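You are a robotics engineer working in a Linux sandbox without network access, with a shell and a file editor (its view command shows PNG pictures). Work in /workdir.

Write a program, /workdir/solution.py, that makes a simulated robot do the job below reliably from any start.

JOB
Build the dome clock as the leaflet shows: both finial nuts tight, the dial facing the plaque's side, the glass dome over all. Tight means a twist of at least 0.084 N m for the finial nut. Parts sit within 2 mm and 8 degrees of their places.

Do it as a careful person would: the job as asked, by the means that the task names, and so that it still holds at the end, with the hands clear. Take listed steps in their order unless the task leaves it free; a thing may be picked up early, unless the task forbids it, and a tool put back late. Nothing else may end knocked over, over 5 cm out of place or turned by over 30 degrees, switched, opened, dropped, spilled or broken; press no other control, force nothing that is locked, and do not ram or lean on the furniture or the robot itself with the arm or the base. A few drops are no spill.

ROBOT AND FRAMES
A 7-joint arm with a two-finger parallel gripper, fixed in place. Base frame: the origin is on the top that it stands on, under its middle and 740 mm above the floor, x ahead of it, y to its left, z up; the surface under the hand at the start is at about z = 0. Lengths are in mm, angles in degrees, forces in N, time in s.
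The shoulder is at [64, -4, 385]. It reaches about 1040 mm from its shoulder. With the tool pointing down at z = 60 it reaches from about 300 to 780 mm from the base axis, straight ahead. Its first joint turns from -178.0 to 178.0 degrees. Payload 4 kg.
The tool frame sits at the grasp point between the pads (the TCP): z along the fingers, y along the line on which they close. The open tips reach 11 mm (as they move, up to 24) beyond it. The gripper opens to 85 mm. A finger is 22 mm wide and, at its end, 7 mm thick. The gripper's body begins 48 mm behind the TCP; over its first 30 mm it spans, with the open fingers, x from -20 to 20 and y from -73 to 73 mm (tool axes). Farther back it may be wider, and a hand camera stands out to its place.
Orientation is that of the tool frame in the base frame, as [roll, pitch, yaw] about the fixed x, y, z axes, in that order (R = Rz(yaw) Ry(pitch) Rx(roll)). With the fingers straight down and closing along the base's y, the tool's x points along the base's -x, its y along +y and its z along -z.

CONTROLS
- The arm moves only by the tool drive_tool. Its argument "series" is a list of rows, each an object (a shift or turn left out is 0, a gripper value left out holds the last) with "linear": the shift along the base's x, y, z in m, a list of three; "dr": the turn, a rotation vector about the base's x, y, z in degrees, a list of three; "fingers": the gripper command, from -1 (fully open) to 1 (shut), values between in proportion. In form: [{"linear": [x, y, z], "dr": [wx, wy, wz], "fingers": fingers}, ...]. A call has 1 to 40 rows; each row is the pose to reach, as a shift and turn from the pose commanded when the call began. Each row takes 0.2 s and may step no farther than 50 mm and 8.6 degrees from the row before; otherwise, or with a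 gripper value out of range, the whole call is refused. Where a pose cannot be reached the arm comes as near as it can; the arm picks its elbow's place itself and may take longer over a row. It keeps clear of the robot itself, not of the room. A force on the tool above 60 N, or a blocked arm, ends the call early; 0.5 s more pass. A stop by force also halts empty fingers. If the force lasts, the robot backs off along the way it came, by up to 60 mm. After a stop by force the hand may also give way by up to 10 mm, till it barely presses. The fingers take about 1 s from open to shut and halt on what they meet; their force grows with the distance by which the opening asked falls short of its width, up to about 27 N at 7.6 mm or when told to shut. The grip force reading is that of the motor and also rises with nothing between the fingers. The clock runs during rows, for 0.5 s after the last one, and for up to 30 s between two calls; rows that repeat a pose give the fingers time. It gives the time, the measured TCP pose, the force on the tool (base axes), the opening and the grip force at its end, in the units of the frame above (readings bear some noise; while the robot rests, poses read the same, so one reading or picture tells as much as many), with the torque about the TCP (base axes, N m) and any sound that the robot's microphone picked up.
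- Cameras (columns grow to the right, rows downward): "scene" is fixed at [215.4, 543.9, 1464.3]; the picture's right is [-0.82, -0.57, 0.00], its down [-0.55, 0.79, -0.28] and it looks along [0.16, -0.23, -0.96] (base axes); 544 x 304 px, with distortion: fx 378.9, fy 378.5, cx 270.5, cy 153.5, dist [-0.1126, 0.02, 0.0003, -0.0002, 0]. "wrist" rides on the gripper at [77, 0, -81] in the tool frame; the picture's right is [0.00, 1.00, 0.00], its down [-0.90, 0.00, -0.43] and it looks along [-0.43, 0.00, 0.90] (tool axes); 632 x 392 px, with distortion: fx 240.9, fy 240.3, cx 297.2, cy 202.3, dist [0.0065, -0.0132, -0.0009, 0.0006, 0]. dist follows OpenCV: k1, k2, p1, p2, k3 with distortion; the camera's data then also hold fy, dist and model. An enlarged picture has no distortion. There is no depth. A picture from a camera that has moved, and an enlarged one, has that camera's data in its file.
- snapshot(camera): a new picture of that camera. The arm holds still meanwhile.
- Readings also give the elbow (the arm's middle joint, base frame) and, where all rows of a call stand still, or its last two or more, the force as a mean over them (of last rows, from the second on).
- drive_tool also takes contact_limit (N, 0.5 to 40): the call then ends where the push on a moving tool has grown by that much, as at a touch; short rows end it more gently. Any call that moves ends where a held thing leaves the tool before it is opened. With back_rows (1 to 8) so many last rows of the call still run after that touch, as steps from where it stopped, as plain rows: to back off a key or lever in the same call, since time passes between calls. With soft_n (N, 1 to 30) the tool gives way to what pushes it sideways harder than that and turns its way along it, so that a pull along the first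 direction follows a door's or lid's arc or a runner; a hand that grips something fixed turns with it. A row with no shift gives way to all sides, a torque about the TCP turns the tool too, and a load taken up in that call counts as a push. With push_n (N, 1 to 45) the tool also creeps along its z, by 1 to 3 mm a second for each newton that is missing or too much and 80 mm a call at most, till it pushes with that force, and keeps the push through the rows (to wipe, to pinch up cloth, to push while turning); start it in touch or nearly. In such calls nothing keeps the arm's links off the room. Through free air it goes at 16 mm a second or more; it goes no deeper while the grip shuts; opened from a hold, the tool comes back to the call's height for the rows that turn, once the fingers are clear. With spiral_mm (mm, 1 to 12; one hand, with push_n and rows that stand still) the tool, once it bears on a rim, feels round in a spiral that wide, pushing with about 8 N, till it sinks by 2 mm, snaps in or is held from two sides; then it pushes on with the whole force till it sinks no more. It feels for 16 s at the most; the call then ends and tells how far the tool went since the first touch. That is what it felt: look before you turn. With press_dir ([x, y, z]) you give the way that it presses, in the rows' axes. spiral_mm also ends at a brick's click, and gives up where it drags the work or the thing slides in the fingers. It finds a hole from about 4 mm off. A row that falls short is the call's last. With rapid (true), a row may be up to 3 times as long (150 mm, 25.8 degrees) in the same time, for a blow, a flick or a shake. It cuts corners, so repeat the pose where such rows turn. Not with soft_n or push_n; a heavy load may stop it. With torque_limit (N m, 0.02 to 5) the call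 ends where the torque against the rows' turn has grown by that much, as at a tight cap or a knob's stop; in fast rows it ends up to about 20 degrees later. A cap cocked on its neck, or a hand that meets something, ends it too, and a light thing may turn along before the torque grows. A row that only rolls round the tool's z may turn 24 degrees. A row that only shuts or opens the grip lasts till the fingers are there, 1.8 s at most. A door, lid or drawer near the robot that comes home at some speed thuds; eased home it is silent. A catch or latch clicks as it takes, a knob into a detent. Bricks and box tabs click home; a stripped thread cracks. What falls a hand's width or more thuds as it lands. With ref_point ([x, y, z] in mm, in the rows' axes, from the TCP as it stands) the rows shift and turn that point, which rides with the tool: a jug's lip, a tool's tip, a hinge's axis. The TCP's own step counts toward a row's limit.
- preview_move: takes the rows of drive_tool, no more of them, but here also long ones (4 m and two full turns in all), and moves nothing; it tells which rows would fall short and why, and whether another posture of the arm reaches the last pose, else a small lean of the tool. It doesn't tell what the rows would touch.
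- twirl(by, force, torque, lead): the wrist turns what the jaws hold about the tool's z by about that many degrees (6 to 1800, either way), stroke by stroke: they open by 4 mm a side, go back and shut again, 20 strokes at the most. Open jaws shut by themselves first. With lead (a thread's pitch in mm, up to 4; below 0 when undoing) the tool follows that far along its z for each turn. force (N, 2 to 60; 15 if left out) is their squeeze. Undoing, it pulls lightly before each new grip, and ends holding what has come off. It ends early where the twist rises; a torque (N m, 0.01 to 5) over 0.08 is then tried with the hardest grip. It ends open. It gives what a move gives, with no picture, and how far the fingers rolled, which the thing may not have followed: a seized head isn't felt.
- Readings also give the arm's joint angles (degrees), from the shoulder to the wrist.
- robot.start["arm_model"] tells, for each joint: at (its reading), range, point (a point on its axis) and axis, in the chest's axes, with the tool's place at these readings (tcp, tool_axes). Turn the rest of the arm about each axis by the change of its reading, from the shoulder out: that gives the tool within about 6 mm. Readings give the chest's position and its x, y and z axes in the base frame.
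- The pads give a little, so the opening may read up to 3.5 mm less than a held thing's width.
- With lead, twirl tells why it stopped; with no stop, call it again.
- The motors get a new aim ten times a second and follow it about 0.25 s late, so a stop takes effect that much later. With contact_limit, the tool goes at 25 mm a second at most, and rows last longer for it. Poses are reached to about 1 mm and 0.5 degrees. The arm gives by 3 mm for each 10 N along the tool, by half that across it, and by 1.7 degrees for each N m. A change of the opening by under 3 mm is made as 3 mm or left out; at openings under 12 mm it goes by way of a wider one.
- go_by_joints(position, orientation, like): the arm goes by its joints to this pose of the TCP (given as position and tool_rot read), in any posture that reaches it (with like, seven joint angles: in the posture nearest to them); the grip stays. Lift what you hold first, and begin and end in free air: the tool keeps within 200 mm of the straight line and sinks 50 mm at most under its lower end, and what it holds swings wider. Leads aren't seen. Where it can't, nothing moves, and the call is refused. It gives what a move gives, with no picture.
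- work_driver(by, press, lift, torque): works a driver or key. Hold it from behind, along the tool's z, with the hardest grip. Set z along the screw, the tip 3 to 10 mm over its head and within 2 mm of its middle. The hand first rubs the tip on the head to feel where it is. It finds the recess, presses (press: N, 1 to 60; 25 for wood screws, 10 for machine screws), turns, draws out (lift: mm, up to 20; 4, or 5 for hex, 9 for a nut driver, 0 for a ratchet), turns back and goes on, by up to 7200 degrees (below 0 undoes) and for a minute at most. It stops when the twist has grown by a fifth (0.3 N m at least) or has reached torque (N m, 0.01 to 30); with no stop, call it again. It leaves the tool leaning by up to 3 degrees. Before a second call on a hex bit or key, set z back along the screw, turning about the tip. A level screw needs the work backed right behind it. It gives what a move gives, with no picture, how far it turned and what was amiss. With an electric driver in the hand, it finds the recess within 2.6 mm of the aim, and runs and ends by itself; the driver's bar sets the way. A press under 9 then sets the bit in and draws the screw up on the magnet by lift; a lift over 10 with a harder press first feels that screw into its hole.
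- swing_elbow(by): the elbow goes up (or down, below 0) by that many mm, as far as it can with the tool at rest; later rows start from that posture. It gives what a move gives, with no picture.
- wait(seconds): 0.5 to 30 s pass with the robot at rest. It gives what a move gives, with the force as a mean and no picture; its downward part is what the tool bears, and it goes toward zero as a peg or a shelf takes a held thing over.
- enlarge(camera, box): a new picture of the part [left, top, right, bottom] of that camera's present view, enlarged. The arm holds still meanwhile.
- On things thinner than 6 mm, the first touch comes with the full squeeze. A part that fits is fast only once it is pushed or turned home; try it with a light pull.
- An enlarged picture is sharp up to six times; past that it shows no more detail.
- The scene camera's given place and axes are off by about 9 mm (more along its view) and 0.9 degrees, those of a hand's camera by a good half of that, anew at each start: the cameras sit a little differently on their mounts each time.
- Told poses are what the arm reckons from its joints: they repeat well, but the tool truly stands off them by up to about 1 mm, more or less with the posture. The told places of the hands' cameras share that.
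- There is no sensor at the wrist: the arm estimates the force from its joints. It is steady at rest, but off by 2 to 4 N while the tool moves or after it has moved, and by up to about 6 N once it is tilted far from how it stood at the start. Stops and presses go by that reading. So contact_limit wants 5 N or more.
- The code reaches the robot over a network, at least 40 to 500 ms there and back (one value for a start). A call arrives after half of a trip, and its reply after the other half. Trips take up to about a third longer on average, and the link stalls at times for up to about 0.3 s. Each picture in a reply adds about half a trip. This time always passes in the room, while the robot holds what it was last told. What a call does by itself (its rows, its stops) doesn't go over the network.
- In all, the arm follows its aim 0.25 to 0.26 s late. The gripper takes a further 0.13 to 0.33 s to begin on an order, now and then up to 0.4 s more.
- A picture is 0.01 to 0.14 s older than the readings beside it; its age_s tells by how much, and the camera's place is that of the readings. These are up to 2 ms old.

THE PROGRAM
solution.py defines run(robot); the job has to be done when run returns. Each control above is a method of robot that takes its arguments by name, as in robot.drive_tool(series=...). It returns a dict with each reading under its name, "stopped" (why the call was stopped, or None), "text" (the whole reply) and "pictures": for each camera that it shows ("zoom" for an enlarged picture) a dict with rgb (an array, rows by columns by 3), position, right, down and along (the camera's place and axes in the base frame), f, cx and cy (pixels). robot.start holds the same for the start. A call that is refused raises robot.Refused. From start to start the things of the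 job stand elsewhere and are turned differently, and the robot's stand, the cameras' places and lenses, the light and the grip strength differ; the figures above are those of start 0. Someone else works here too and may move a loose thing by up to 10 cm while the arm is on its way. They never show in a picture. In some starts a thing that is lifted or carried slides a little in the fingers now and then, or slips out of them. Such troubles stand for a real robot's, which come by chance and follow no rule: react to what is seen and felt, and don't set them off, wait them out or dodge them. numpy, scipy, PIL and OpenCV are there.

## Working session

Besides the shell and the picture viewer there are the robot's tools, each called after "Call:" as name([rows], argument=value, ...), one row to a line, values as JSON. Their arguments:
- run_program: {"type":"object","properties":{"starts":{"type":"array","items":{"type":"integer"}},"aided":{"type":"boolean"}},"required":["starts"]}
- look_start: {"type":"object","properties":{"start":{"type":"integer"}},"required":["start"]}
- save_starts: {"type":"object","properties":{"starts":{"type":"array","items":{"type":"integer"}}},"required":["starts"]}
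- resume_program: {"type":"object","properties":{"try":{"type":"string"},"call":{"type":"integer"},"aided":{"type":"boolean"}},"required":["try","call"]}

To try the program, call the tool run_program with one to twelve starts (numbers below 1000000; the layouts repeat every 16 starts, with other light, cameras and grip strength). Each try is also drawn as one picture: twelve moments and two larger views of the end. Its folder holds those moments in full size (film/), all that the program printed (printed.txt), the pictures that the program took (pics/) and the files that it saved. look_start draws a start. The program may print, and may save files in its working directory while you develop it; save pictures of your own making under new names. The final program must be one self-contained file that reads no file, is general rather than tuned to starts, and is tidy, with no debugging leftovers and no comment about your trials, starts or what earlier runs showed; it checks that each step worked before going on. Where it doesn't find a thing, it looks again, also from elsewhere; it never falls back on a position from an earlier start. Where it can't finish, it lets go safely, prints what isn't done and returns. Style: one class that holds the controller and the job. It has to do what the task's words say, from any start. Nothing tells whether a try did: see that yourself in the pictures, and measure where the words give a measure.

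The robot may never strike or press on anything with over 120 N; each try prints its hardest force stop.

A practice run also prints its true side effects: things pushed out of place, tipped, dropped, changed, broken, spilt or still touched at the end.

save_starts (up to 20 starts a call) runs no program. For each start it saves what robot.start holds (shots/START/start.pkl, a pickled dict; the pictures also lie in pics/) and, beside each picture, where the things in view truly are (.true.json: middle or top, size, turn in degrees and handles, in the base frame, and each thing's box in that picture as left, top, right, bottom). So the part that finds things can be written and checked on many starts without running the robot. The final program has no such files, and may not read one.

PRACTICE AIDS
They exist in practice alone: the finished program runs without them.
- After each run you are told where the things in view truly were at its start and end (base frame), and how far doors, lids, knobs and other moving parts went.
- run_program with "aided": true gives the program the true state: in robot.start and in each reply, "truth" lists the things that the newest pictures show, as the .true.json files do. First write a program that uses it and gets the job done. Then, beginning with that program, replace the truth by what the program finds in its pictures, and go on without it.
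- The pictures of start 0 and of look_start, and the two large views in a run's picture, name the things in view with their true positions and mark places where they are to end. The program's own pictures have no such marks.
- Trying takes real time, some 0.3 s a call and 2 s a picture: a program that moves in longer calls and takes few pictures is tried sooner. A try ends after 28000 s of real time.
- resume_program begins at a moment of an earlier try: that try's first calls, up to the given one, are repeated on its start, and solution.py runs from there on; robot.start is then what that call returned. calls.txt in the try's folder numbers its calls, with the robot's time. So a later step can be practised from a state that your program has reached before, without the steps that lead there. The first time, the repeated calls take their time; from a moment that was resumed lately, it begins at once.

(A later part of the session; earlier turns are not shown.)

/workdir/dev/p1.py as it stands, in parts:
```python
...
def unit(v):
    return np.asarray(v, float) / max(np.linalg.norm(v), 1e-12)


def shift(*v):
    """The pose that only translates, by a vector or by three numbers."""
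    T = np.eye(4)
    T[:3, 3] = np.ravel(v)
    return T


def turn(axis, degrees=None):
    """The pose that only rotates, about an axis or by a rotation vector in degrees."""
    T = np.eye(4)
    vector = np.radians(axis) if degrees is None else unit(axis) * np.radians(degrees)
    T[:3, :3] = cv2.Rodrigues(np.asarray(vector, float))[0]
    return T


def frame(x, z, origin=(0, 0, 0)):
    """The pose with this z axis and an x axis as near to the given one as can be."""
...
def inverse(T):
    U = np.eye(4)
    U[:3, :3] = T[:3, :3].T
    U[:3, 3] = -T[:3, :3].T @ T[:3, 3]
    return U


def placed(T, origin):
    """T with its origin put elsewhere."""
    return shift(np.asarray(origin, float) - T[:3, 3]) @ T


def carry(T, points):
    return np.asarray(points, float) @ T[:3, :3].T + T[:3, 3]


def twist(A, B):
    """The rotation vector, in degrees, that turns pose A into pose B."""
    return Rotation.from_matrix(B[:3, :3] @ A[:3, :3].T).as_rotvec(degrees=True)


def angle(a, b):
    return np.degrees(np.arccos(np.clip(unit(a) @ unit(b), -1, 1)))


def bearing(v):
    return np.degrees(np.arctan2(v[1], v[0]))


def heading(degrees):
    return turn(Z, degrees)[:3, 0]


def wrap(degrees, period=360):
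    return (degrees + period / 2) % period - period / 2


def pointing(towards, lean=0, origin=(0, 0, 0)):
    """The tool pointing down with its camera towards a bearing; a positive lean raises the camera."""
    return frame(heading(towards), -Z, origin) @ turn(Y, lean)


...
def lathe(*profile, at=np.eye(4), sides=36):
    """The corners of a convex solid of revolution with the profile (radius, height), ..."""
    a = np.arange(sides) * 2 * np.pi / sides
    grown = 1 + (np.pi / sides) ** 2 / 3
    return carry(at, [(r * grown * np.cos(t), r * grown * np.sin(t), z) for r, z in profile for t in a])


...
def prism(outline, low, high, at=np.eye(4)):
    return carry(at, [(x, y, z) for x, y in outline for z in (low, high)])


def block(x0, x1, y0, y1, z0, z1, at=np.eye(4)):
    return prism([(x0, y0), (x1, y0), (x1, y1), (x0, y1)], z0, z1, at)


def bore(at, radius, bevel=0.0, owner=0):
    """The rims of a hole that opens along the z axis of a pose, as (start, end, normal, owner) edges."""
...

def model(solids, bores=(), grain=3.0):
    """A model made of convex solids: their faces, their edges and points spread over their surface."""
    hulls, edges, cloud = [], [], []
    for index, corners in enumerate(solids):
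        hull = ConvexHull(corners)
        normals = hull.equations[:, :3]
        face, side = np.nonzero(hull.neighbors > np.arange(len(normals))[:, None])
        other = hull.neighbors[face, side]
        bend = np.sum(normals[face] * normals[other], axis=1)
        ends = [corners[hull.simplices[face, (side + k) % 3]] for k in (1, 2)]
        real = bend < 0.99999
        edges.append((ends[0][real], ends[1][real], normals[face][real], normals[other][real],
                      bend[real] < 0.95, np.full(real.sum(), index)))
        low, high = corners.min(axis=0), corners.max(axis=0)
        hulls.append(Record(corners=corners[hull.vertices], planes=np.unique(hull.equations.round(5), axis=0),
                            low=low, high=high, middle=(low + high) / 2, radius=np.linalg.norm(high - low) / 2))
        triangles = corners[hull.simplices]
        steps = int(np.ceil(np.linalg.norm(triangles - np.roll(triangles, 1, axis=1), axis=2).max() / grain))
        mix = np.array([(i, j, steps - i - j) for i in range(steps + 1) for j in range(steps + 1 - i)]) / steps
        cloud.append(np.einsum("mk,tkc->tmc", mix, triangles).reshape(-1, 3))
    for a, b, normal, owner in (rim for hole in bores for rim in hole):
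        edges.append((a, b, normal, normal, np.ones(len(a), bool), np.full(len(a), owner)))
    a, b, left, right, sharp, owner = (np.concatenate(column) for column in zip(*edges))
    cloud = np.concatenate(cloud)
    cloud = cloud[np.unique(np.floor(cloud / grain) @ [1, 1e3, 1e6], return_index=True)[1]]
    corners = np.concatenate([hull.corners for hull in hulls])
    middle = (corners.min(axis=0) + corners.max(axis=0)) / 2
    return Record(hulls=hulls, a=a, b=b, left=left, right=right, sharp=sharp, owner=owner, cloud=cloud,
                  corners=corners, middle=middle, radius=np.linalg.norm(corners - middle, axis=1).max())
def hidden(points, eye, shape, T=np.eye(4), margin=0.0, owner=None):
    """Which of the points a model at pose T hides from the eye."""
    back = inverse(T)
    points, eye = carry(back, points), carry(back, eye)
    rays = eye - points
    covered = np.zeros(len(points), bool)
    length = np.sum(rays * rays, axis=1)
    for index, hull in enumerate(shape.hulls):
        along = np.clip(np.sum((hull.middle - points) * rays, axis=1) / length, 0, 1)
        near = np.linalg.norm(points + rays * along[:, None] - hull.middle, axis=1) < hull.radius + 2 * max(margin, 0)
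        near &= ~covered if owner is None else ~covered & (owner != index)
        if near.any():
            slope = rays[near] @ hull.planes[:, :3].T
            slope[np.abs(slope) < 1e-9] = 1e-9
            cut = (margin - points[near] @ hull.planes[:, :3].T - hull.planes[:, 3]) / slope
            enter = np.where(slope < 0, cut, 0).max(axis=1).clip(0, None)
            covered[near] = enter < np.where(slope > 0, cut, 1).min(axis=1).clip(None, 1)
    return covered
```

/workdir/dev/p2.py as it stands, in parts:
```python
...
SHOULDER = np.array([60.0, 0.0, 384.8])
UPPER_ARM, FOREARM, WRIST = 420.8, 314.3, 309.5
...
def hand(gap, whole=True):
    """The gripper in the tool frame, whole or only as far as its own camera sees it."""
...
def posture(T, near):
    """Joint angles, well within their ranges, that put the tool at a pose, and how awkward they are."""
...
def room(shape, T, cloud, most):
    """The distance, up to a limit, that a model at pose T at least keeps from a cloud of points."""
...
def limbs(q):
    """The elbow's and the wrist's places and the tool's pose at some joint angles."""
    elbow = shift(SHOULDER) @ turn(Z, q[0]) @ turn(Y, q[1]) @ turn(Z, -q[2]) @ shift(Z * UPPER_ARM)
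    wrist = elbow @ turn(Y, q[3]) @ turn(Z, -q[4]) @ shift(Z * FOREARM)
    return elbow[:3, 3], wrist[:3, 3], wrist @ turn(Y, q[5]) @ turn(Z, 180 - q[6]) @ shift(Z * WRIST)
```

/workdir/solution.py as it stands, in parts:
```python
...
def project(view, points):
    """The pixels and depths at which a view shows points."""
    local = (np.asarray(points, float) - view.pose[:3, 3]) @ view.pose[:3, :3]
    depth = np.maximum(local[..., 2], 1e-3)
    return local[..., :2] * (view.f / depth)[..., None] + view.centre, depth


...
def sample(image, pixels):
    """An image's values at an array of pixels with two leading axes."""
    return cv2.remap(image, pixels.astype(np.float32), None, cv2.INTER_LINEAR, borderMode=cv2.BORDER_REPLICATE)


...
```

View /workdir/pics/t.png

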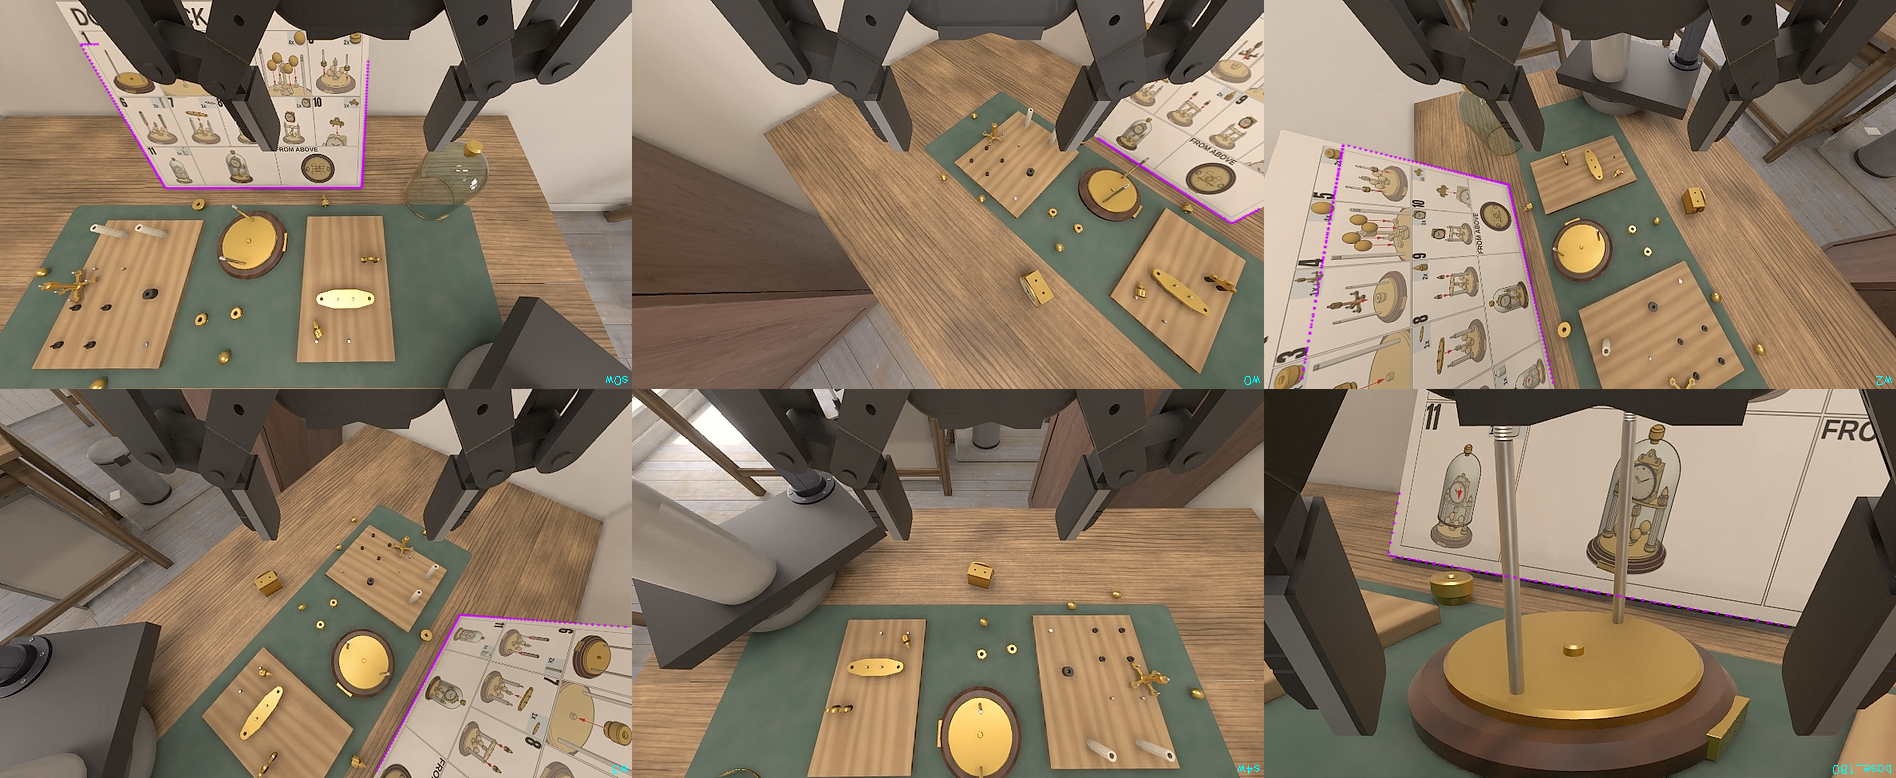

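```bash
cd /workdir && python3 - <<'E'
s=open('/workdir/dev/p1.py').read()
s=s.replace('''def model(solids, bores=(), grain=3.0):
    """A model made of convex solids: their faces, their edges and points spread over their surface."""
    hulls, edges, cloud = [], [], []
    for index, corners in enumerate(solids):''','''def model(solids, bores=(), glass=(), grain=2.5):
    """A model made of convex solids: their faces, their edges and points spread over their surface."""
    hulls, edges, cloud = [], [], []
    for index, corners in enumerate([*solids, *glass]):''')
s=s.replace("radius=np.linalg.norm(high - low) / 2))","radius=np.linalg.norm(high - low) / 2,\n                            opaque=index < len(solids)))")
s=s.replace("        if near.any():\n            slope","        if hull.opaque and near.any():\n            slope")
s=s.replace('''        steps = int(np.ceil(np.linalg.norm(triangles - np.roll(triangles, 1, axis=1), axis=2).max() / grain))
        mix = np.array([(i, j, steps - i - j) for i in range(steps + 1) for j in range(steps + 1 - i)]) / steps
        cloud.append(np.einsum("mk,tkc->tmc", mix, triangles).reshape(-1, 3))
''','''        steps = np.ceil(np.linalg.norm(triangles - np.roll(triangles, 1, axis=1), axis=2).max(axis=1) / grain)
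        for n in np.unique(steps).astype(int):
            i, j = np.triu_indices(n + 1)
            cloud.append((np.column_stack([i, j - i, n - j]) / n @ triangles[steps == n]).reshape(-1, 3))
''')
open('/workdir/dev/p1.py','w').write(s)
s=open('/workdir/dev/p2.py').read()
cat='''
# ---------------------------------------------------------------------------------------- things

ROD, PIN_CIRCLE, BOARD_TOP = 39.05, 22.0, 9.0
OVER, FACING = turn(X, 180), turn(X, 90)
SIDES = (1, -1)


def kind(name, shape, period=0, holds=(), rests=((0, 0),), colour="brass"):
    """A kind of thing. Its origin lies on its axis, where it sits on the part below it.

    period: the turn about its axis that leaves it unchanged; 0 if it is round.
    holds: where the pads take it, as (height, bearing of the closing axis, width, depths of the fingertips).
    rests: the attitudes in which to look for it, as (tilt, turn about its own axis).
    """
    return Record(name=name, shape=shape, period=period, holds=holds, rests=rests, colour=colour)


def tilts(*angles, spins=(0,)):
    return [(0, 0)] + [(tilt, spin) for tilt in angles for spin in spins]


def pin(radius, low, high, x=0.0, y=0.0, bevel=0.9):
    return lathe((radius, low), (radius, high - bevel), (radius - bevel, high), at=shift(x, y, 0), sides=20)


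BASE = kind("base", model(
    [lathe((64, 0), (64, 7), (58.1, 13.4), sides=72), lathe((49.3, 13.4), (49.3, 17.3), (47.75, 19.5), sides=72),
     pin(4, 19.5, 23.4), block(-17.1, 17.1, -65.7, -60, 0.6, 9)]
    + [pin(2.5, 19.5, 98.7, s * ROD, bevel=1.2) for s in SIDES]), 360)
CUP = kind("guard cup", model(
    [lathe((10, 0), (10, 5)), lathe((12, 5), (12, 11.6), (11, 12.8))],
    [bore(shift(0, 0, 12.8), 2.75, 1.3, 1), bore(OVER, 4.3, 0.8)]),
    holds=[(8.3, 90, 23.5, (4.5, 3))], rests=tilts(25, 45, 68, 90, 115, 150, 180))
CARRIER = kind("pendulum carrier", model(
    [lathe((1.7, 0), (2.5, 0.9), (2.5, 38)), lathe((7, 8), (7, 11.3), (5.5, 12.9)), pin(1.6, 51.8, 58, bevel=0.4),
     lathe((4.5, 37.8), (6.25, 39.3), (6.25, 50), (4.5, 51.8))]
    + [carry(turn(Z, a), solid) for a in (45, 135, 225, 315) for solid in (
        block(0, PIN_CIRCLE, -2.05, 2.05, 8.1, 10.4), pin(1.8, 10.6, 19.3, PIN_CIRCLE),
        lathe((4.95, 8), (4.95, 10.6), at=shift(PIN_CIRCLE, 0, 0), sides=24))]), 90,
    holds=[(44.5, spin, 12, (7, 4)) for spin in range(0, 90, 15)], rests=tilts(22, 45, 70, 90, 112, spins=(0, 45)))
BALL = kind("pendulum ball", model(
    [lathe(*[(8.5 * np.sin(t), 7.5 - 8.5 * np.cos(t)) for t in np.linspace(0.49, 3.07, 18)])], [bore(OVER, 2.1, 0.8)]),
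    holds=[(7.5, 90, 16, (4.5, 3))])
PLINTH = kind("column plinth", model(
    [lathe((7.25, 0), (8.8, 1.7), (8.8, 8.3), (7.25, 10))], [bore(shift(0, 0, 10), 2.8, 0.9), bore(OVER, 2.8, 0.9)]),
    holds=[(5, 90, 16.5, (3, 2))], rests=tilts(25, 46, 68, 90))
COLUMN = kind("fluted column", model(
    [lathe((5.87, 0), (5.87, 55.9)), lathe((6.25, 2.8), (6.25, 53.1))], [bore(shift(0, 0, 55.9), 2.8), bore(OVER, 2.8)]),
    holds=[(45, 90, 12, (10, 3.5))], rests=tilts(75, 90), colour="ivory")
PLATFORM = kind("platform", model(
    [prism([(s * (ROD + 8.05 * np.cos(t)), 8.05 * np.sin(t)) for s in SIDES for t in np.linspace(-1.31, 1.31, 11)]
           + [(s * 19.2, k * 13.05) for s in SIDES for k in SIDES], 0, 4)] + [pin(2, 4, 11.8, s * 12) for s in SIDES],
    [bore(shift(s * ROD, 0, 2) @ T @ shift(0, 0, 2), 2.75) for s in SIDES for T in (np.eye(4), OVER)]), 180,
    holds=[(2, 90, 26, (5, 1))], rests=tilts(15, spins=(0, 90)) + [(90, 90), (150, 90)])
NUT = kind("finial nut", model(
    [lathe((6.4, 0), (7.15, 0.8), (7.15, 10.3), (6.4, 11.1)), lathe((3, 11.1), (3, 13.3)),
     lathe((3.4, 13.3), (5, 14.2), (4.5, 17.2), (0.3, 25.3))], [bore(OVER, 2.75, 0.9)]),
    holds=[(5.5, 90, 13.5, (3.5, 4.5))], rests=tilts(65, 90, 115))
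MOVEMENT = kind("movement", model(
    [block(-22, 22, -12, 12, 0, 50), lathe((26, 13.5), (26, 16.3), at=shift(0, 0, 28.2) @ FACING, sides=48)],
    [bore(shift(s * 10, 0, 50), 1.95) for s in SIDES] + [bore(shift(s * 12, 0, 0) @ OVER, 2.25) for s in SIDES]
    + [bore(shift(0, -16.3, 28.2) @ FACING, 24.6, owner=1)]), 360,
    holds=[(46, 0, 44, (13, 8))], rests=tilts(22, 68, 90, spins=(90, 270)) + [(90, 0), (90, 180), (180, 0)])
CREST = kind("crest", model(
    [prism([(s * x, z) for s in SIDES for x, z in ((17, 0), (17, 4.8), (6.3, 12.5))], -2.05, 2.05, FACING),
     lathe((6.5, -1.98), (6.5, 1.98), at=shift(0, 0, 13) @ FACING)]
    + [lathe((5.05, -1.98), (5.05, 1.98), at=shift(s * 14, 0, 5) @ FACING) for s in SIDES]
    + [lathe((0.9, -6), (1.65, -5.2), (1.65, 0), at=shift(s * 10, 0, 0), sides=16) for s in SIDES],
    [bore(shift(x, 0, z) @ turn(X, s * 90) @ shift(0, 0, 2.1), r) for s in SIDES
     for x, z, r in ((0, 13, 3), (14, 5, 2), (-14, 5, 2))]), 180,
    holds=[(11, 90, 4, (5,)), (5, 0, 38, (3, 1))], rests=[(0, 0), (90, 90), (70, 90), (110, 90)])
DOME = kind("glass dome", model(
    [lathe((5.7, 154), (5.7, 163.5)), lathe((9.6, 163.5), (10.9, 164.8), (10.9, 174.4), (8, 177.8))],
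    glass=[lathe((51, 2.7), *[(51 * np.cos(t), 107 + 49 * np.sin(t)) for t in np.linspace(0, 1.45, 9)], sides=48),
           lathe((53.4, 0), (53.4, 2.7), sides=48)], grain=5), holds=[(169.5, 90, 21.5, (7,))])
LEFT_BOARD = kind("pendulum board", model(
    [block(-94.5, 94.5, -114.5, 114.5, 0, BOARD_TOP), pin(8, 9, 21, 47, -14.5), pin(3.7, 9, 12, 64.8, -84.5)]
    + [solid for x in (-69.3, -19.3) for solid in [pin(2.3, 9, 16, x, 26)] + [
        part for y in (-34.5, -84.5) for part in (pin(4.5, 9, 15, x, y), pin(1.7, 15, 22, x, y))]], grain=3.5), 360)
RIGHT_BOARD = kind("movement board", model(
    [block(-74.5, 74.5, -114.5, 114.5, 0, BOARD_TOP)] + [pin(2.2, 9, 16, x, -89) for x in (-45.5, 4.5)]
    + [block(x - 3, x + 3, -38, -22, 9, 19) for x in (-27, 25)] + [pin(4, 9, 20, x, 29.7) for x in (33.3, 53.3)],
    grain=3.5), 360)
LEAFLET = kind("leaflet", model(
    [prism([(0, 0), (0, 3.3), (151, 266), (175, 0)], -212, 212, frame(Y, X))], grain=7), 360)
STAND = kind("stand", model(
    [lathe((120, 0), (120, 70)), block(-95, 128, -135, 220, 60, 102), lathe((62, 100), (62, 440), at=shift(60, 0, 0)),
     lathe((50, 100), (50, 800), at=shift(-50, 165, 0))], grain=8))
HOLDERS = [(LEFT_BOARD, COLUMN, shift(-45.7, 85.5, 9)), (LEFT_BOARD, COLUMN, shift(29.3, 85.5, 9)),
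           (RIGHT_BOARD, PLATFORM, shift(-0.9, -29.8, 19)), (RIGHT_BOARD, CREST, shift(43.3, 29.7, 20.1))]
STEPS = ([(CUP, shift(0, 0, 19.5)), (CARRIER, shift(0, 0, 24.3))]
         + [(BALL, turn(Z, a) @ shift(PIN_CIRCLE, 0, 34.9)) for a in (45, 225, 135, 315)]
         + [(part, shift(s * ROD, 0, z)) for part, z in ((PLINTH, 19.5), (COLUMN, 29.5)) for s in SIDES]
         + [(PLATFORM, shift(0, 0, 85.5))] + [(NUT, shift(s * ROD, 0, 89.5)) for s in SIDES]
         + [(MOVEMENT, shift(0, 0, 89.5)), (CREST, shift(0, 0, 139.5)), (DOME, shift(0, 0, 13.4))])

'''
s=cat+s
open('/workdir/dev/p2.py','w').write(s)
E
cat > dev/p5.py <<'E'


# ------------------------------------------------------------------------------------ the worker

class Trouble(Exception):
    """A step did not go as planned."""


class Clockmaker:
    """Controls the arm and builds the clock."""

    def __init__(self, robot):
        self.robot = robot
        self.read(robot.start)
        self.lens = robot.start["pictures"]["wrist"]
        self.mount = inverse(self.tool) @ camera_pose(self.lens)
        self.correction = np.eye(4)
        self.things = [Record(kind=STAND, pose=np.eye(4), seat=None)]
        self.floor = 0.0
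        self.held = self.hold = None

    # ------------------------------------------------------------------------------- moving

    def read(self, reply):
        self.tool = shift(reply["position"])
        self.tool[:3, :3] = Rotation.from_euler("xyz", reply["tool_rot"], degrees=True).as_matrix()
        self.gap = reply["finger_gap"]
        self.joints = np.array(reply["joint angles"], float)
        self.force = np.array(reply["contact_force"], float)
        return reply

    def glide(self, goal, step=25.0, **options):
        """Moves the tool along a straight line. Returns why it was stopped, if it was."""
        way, rotation = goal[:3, 3] - self.tool[:3, 3], twist(self.tool, goal)
        count = min(38, int(max(np.linalg.norm(way) / step, np.linalg.norm(rotation) / 6)) + 1)
        shares = np.minimum(np.arange(1, count + 3) / count, 1)
        rows = [{"linear": (way * s / 1000).tolist(), "dr": (rotation * s).tolist()} for s in shares]
        return self.read(self.robot.drive_tool(series=rows, **options))["stopped"]

    def open_to(self, gap):
        if abs(gap - self.gap) > 1.5:
            self.read(self.robot.drive_tool(series=[{"fingers": float(np.clip(1 - gap / 42.5, -1, 1))}]))

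    def obstacles(self, but=()):
        """Points on everything that the hand has to keep clear of."""
        return np.concatenate([carry(thing.pose, thing.kind.shape.cloud) for thing in self.things
                               if thing is not self.held and not any(thing is other for other in but)])

    def clearance(self, tool, gap, cloud, most, load=None):
        """How far the hand, and a load given as its model and its pose in the hand, stay from table and cloud."""
        for shape, T in [(hand(round(gap)), tool)] + ([(load[0], tool @ load[1])] if load else []):
            most = min(most, (shape.corners @ T[2, :3]).min() + T[2, 3] - self.floor)
            if most > 0:
                most = room(shape, T, cloud, most)
        return most

    def route(self, goal):
        """The lowest clear way to a pose: how far to rise first, and the joint angles and poses to pass from there."""
        cloud = self.obstacles()
        load = self.held and (self.held.kind.shape, self.hold)
        low = min(self.tool[2, 3], goal[2, 3])
        for level in [low, *np.arange(low // 25 * 25 + 25, 520, 25)]:
            start, end = (shift(Z * max(0.0, level - T[2, 3])) @ T for T in (self.tool, goal))
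            rise = start[2, 3] - self.tool[2, 3]
            first = self.joints
            if rise > 0:
                first = nudged(first, start)
            last = posture(end, first)[0]
            if last is None:
                continue
            error = start[:3, 3] - limbs(first)[2][:3, 3]
            count = int(np.abs(last - first).max() / 4 + np.linalg.norm(end[:3, 3] - start[:3, 3]) / 15) + 2
            way = []
            for share in np.linspace(0, 1, count):
                joints = first + share * (last - first)
                elbow, wrist, tool = limbs(joints)
                tool = shift((1 - share) * error) @ tool
                if self.clearance(tool, self.gap, cloud, 14, load) < 14 or not passes(elbow, wrist, cloud):
                    break
                way.append((joints, tool))
            else:
                pieces = int(np.abs(last - first).max() / 70) + 1
                return rise, [way[round(k * (count - 1) / pieces)] for k in range(1, pieces + 1)]
        raise Trouble("there is no clear way for the arm")

    def travel(self, goal):
        """Goes up, across and down to a pose, clear of everything that is known."""
        rise, way = self.route(goal)
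        for _ in range(3):
            if rise > 0:
                self.check(self.glide(shift(Z * (rise + 2)) @ self.tool))
                rise, way = self.route(goal)
        for joints, tool in way:
            orientation = Rotation.from_matrix(tool[:3, :3]).as_euler("xyz", degrees=True)
            try:
                reply = self.robot.go_by_joints(position=tool[:3, 3].tolist(), orientation=orientation.tolist(),
                                                like=joints.tolist())
            except self.robot.Refused as refusal:
                raise Trouble(f"the arm refused a move: {refusal}")
            self.check(self.read(reply)["stopped"])
        self.check(self.glide(goal))

    def check(self, stopped):
        if stopped:
            raise Trouble(f"a move was stopped: {stopped}")

    # ------------------------------------------------------------------------------ looking

    def picture(self, box=None, camera="wrist"):
        """An undistorted view of a box of a camera's picture, or of all of it."""
        height, width = self.robot.start["pictures"][camera]["rgb"].shape[:2]
        box = [0, 0, width, height] if box is None else [int(v) for v in box]
        shot = self.robot.enlarge(camera=camera, box=box)["pictures"]["zoom"]
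        told = camera_pose(shot)
        on_hand = camera == "wrist"
        return Record(rgb=np.asarray(shot["rgb"]), told=told, pose=told @ self.correction if on_hand else told,
                      f=shot["f"], centre=np.array([shot["cx"], shot["cy"]]), cache={}, weight=1.0,
                      blockers=[(hand(round(self.gap), False), self.tool, 0.8)] if on_hand else [])

    def overlook(self, place, towards, height=340):
        """Takes the hand high over a place, or as near to that as it comes with ease."""
        out = (np.asarray(place) - SHOULDER) * [1, 1, 0]
        place = SHOULDER * [1, 1, 0] + unit(out) * np.clip(np.linalg.norm(out), 310, 620) + Z * height
        poses = [pointing(towards + extra, 0, place) for extra in (0, 15, -15, 30, -30)]
        self.travel(min(poses, key=lambda T: posture(T, self.joints)[1] + angle(T[:3, 0], heading(towards)) / 2))

    def survey(self):
        """Pictures of the whole work place from above everything on it."""
        self.floor = 280.0
        self.open_to(85)
        wide = [self.picture(camera="scene"), self.picture()]
        self.check(self.glide(placed(self.tool, [*self.tool[:2, 3], 360])))
        mat = find_mat(wide)
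        for extra in (120, 0, -120):
            self.overlook(mat[:3, 3], bearing(mat[:3, 3] - SHOULDER) + extra, 360)
            wide.append(self.picture())
        mat = find_mat(wide)
        stations = ([(x, -50 * s, 90 * s) for s in SIDES for x in (-260, 0, 260)] + [(-100, 0, 0), (100, 0, 180)])
        stations = [(carry(mat, [x, y, 0]), bearing(mat[:3, 0]) + towards) for x, y, towards in stations]
        stations.sort(key=lambda station: wrap(station[1] - bearing(station[0] - SHOULDER)))
        views = []
        for place, towards in stations:
            self.overlook(place, towards)
            views += [self.picture(box) for box in self.tiles()]
        self.floor = 0.0
        return mat, wide, views

    def tiles(self):
        """The whole picture of the hand camera, and three boxes that show its clear part twice as large."""
        height, width = self.lens["rgb"].shape[:2]
        corners = [(0, 0.08 * height), (0.45 * width, 0.08 * height), (0.22 * width, 0.4 * height)]
        return [None] + [(x, y, x + width / 2, y + height / 2) for x, y in corners]
E
cat >> dev/p2.py <<'E'


def nudged(q, T):
    """Joint angles near to q that come close to a pose near to theirs."""
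    for _ in range(3):
        here = limbs(q)[2]
        gaps = [np.r_[U[:3, 3] - here[:3, 3], 5 * twist(here, U)] for U in [T] + [limbs(q + e)[2] for e in np.eye(7)]]
        q = q + np.linalg.lstsq(np.vstack([np.transpose(gaps[1:]), 0.5 * np.eye(7)]), np.r_[gaps[0], np.zeros(7)])[0]
    return q


def passes(elbow, wrist, cloud):
    """Whether the forearm stays clear of a cloud of points."""
    points = cloud[cloud[:, 2] > min(elbow[2], wrist[2]) - 60] - wrist
    along = np.clip(points @ unit(elbow - wrist), 0, FOREARM)
    return not np.any(np.linalg.norm(points - along[:, None] * unit(elbow - wrist), axis=1) < 60)
E
cat > dev/p4.py <<'E'


# -------------------------------------------------------------------------------- finding things

def camera_pose(shot):
    T = shift(shot["position"])
    T[:3, :3] = Rotation.from_matrix(np.column_stack([shot["right"], shot["down"], shot["along"]])).as_matrix()
    return T


def grid(x0, x1, y0, y1, step, z=0.0, at=np.eye(4)):
    """Points in rows and columns on a level plane."""
    x, y = np.meshgrid(np.arange(x0, x1, step), np.arange(y0, y1, step))
    return carry(at, np.stack([x, y, np.full(x.shape, z)], axis=-1))


def tint(view, colour):
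    """How strongly each pixel of a view has a colour."""
    if colour not in view.cache:
        r, g, b = cv2.split(np.log(cv2.GaussianBlur(view.rgb.astype(np.float32), (0, 0), 0.8) + 10))
        view.cache[colour] = {"green": np.minimum(g - r, 2 * (g - b) + 0.25), "brass": g - b}[colour]
    return view.cache[colour]


def open_sight(view):
    """The pixels of a view that the fingers don't cover."""
    if "open" not in view.cache:
        mask = np.ones(view.rgb.shape[:2], np.uint8)
        for shape, T, _ in view.blockers:
            for hull in shape.hulls:
                pixels = np.clip(project(view, carry(T, hull.corners))[0], -20000, 20000)
                cv2.fillConvexPoly(mask, cv2.convexHull(pixels.astype(np.int32)), 0)
        view.cache["open"] = cv2.erode(mask, np.ones((9, 9), np.uint8), borderValue=0)
    return view.cache["open"]


def flatten(view, image, points):
    """The values of an image of a view at a grid of points, and where the view shows these points."""
    pixels, depth = project(view, points)
    pixels = np.clip(pixels, -10, 10000)
    return sample(image, pixels), (sample(open_sight(view), pixels) > 0) & (depth > 30)


def find_mat(views):
    """The pose of the green work mat, with x along it."""
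    points = grid(-300, 1100, -700, 1000, 5.0)
    layers = [flatten(view, cv2.GaussianBlur(tint(view, "green"), (0, 0), 1.2), points) for view in views]
    green = np.max([np.where(seen, value, -1) for value, seen in layers], axis=0)
    mask = (green > np.sort(green, axis=None)[-1000] - 0.12).astype(np.uint8)
    mask = cv2.morphologyEx(mask, cv2.MORPH_OPEN, np.ones((4, 4), np.uint8))
    if not mask.any():
        raise Trouble("the work mat is not in sight")
    centre, size, direction = cv2.minAreaRect(points[mask > 0][:, :2].astype(np.float32))
    return shift(*centre, 0) @ turn(Z, direction + 90 * (size[0] < size[1]))
E
cat > dev/patch_survey.py <<'E'

import pickle
def run(robot):
    c=Clockmaker(robot);TR={}
    e=robot.enlarge
    def enl(**k):
        r=e(**k)
        for t in r.get('truth',[]): TR[(t['name'],tuple(t['centre']))]=t
        return r
    robot.enlarge=enl
    mat,wide,views=c.survey()
    def pk(v): return dict(png=cv2.imencode('.png',v.rgb)[1],told=v.told,f=v.f,centre=v.centre,tool=v.blockers[0][1] if v.blockers else None)
    pickle.dump(dict(mat=mat,wide=[pk(v) for v in wide],views=[pk(v) for v in views],truth=list(TR.values()),mount=c.mount),open('survey.pkl','wb'))
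E
cat dev/p[1-5].py dev/patch_survey.py > solution.py; time python3 -c "
import solution as s
for k in dir(s):
    o=getattr(s,k)
    if hasattr(o,'shape') and hasattr(o,'period'): print(k,len(o.shape.cloud),len(o.shape.a),end='; ')"
```

```text
BALL 188 1308; BASE 6830 1032; CARRIER 660 1448; COLUMN 508 264; CREST 216 646; CUP 360 384; DOME 2816 1416; LEAFLET 7825 12; LEFT_BOARD 7856 1212; MOVEMENT 2162 276; NUT 184 660; PLATFORM 796 374; PLINTH 187 348; RIGHT_BOARD 6177 436; STAND 12797 336; 
real	0m1.632s
user	0m0.905s
sys	0m0.234s
```

Call:
run_program(starts=[16,28], aided=true)

```text
start 16: the program ran to its end; ended at 79 s after 68 calls; force stops 0; side effects: none; picture: runs/012_start16/film.png
truly, at the start (base frame, mm): dome clock base middle [486.0, 109.0, 50.0], turned -45.0 degrees; guard cup middle [626.0, 142.0, 7.0], turned 10.0 degrees; pendulum carrier middle [629.0, 357.0, 38.0], turned 113.0 degrees; pendulum ball middle [706.0, 404.0, 8.0], turned -39.0 degrees; pendulum ball middle [370.0, 238.0, 8.0], turned 60.0 degrees; pendulum ball middle [523.0, 470.0, 8.0], turned 22.0 degrees; pendulum ball middle [471.0, 386.0, 8.0], turned 162.0 degrees; column plinth middle [440.0, 239.0, 5.0], turned 80.0 degrees; fluted column middle [668.0, 272.0, 37.0], turned -135.0 degrees; column plinth middle [407.0, 194.0, 5.0], turned 137.0 degrees; fluted column middle [615.0, 219.0, 37.0], turned -135.0 degrees; clock platform middle [295.0, 51.0, 25.0], turned -135.0 degrees; dome clock movement middle [300.0, 298.0, 27.0], turned -152.0 degrees; dial crest middle [307.0, -22.0, 27.0], turned -135.0 degrees; glass dome middle [304.0, -209.0, 89.0], turned -170.0 degrees; finial nut middle [453.0, -45.0, 7.0], turned -30.0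 degrees
truly, at the end (base frame, mm): dome clock base middle [486.0, 109.0, 50.0], turned -45.0 degrees; guard cup middle [626.0, 142.0, 7.0], turned 10.0 degrees; pendulum carrier middle [629.0, 357.0, 38.0], turned 113.0 degrees; pendulum ball middle [706.0, 404.0, 8.0], turned -39.0 degrees; pendulum ball middle [370.0, 238.0, 8.0], turned 60.0 degrees; pendulum ball middle [523.0, 470.0, 8.0], turned 22.0 degrees; pendulum ball middle [471.0, 386.0, 8.0], turned 162.0 degrees; column plinth middle [440.0, 239.0, 5.0], turned 80.0 degrees; fluted column middle [668.0, 272.0, 37.0], turned -135.0 degrees; column plinth middle [407.0, 194.0, 5.0], turned 137.0 degrees; fluted column middle [615.0, 219.0, 37.0], turned -135.0 degrees; clock platform middle [295.0, 51.0, 25.0], turned -135.0 degrees; dome clock movement middle [300.0, 298.0, 27.0], turned -152.0 degrees; dial crest middle [307.0, -22.0, 27.0], turned -135.0 degrees; glass dome middle [304.0, -209.0, 89.0], turned -170.0 degrees; finial nut middle [453.0, -45.0, 7.0], turned -30.0 degrees

start 28: the program ran to its end; ended at 65 s after 65 calls; force stops 0; side effects: none; picture: runs/012_start28/film.png
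truly, at the start (base frame, mm): dome clock base middle [259.0, 412.0, 50.0], turned -169.0 degrees; guard cup middle [94.0, 404.0, 7.0], turned 142.0 degrees; pendulum carrier middle [116.0, 346.0, 29.0], turned -80.0 degrees; pendulum ball middle [419.0, 541.0, 8.0], turned -24.0 degrees; pendulum ball middle [326.0, 625.0, 17.0], turned 73.0 degrees; pendulum ball middle [146.0, 486.0, 8.0], turned 152.0 degrees; pendulum ball middle [274.0, 754.0, 8.0], turned 105.0 degrees; column plinth middle [369.0, 373.0, 5.0], turned -174.0 degrees; fluted column middle [367.0, 658.0, 37.0], turned -85.0 degrees; column plinth middle [452.0, 655.0, 5.0], turned -137.0 degrees; fluted column middle [373.0, 584.0, 37.0], turned -85.0 degrees; clock platform middle [265.0, 240.0, 25.0], turned -90.0 degrees; dome clock movement middle [458.0, 151.0, 27.0], turned 165.0 degrees; dial crest middle [325.0, 196.0, 27.0], turned -90.0 degrees; glass dome middle [226.0, 40.0, 89.0], turned -74.0 degrees; finial nut middle [143.0, 428.0, 7.0], turned 48.0 degrees
truly, at the end (base frame, mm): dome clock base middle [259.0, 412.0, 50.0], turned -169.0 degrees; guard cup middle [94.0, 404.0, 7.0], turned 142.0 degrees; pendulum carrier middle [116.0, 346.0, 29.0], turned -80.0 degrees; pendulum ball middle [419.0, 541.0, 8.0], turned -24.0 degrees; pendulum ball middle [326.0, 625.0, 17.0], turned 73.0 degrees; pendulum ball middle [146.0, 486.0, 8.0], turned 152.0 degrees; pendulum ball middle [274.0, 754.0, 8.0], turned 105.0 degrees; column plinth middle [369.0, 373.0, 5.0], turned -174.0 degrees; fluted column middle [367.0, 658.0, 37.0], turned -85.0 degrees; column plinth middle [452.0, 655.0, 5.0], turned -137.0 degrees; fluted column middle [373.0, 584.0, 37.0], turned -85.0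 degrees; clock platform middle [265.0, 240.0, 25.0], turned -90.0 degrees; dome clock movement middle [458.0, 151.0, 27.0], turned 165.0 degrees; dial crest middle [325.0, 196.0, 27.0], turned -90.0 degrees; glass dome middle [226.0, 40.0, 89.0], turned -74.0 degrees; finial nut middle [143.0, 428.0, 7.0], turned 48.0 degrees
```

```bash
cd /workdir && ls && ls dev runs && wc -l dev/*.py
```

```text
dev
pics
runs
shots
show_truth.py
solution.py
start0
dev:
ba.py
col1.py
col2.py
common.py
dims.py
dv.py
e1.py
kin.py
ortho.py
p1.py
p2.py
p3.py
p4.py
p5.py
patch_survey.py
t1.py
t2.py
t3.py
t4.py
t5.py
tile.py

runs:
002_start0
003_start0
004_start0
005_start0
006_start0
007_start8
008_start8
009_start0
009_start10
009_start2
010_start0
011_start0
012_start16
012_start28
   37 dev/ba.py
   76 dev/col1.py
   56 dev/col2.py
   59 dev/common.py
   39 dev/dims.py
   55 dev/dv.py
   28 dev/e1.py
   20 dev/kin.py
    7 dev/ortho.py
  179 dev/p1.py
  188 dev/p2.py
  127 dev/p3.py
   54 dev/p4.py
  152 dev/p5.py
   13 dev/patch_survey.py
    9 dev/t1.py
   14 dev/t2.py
   13 dev/t3.py
   36 dev/t4.py
    9 dev/t5.py
   11 dev/tile.py
 1182 total
```

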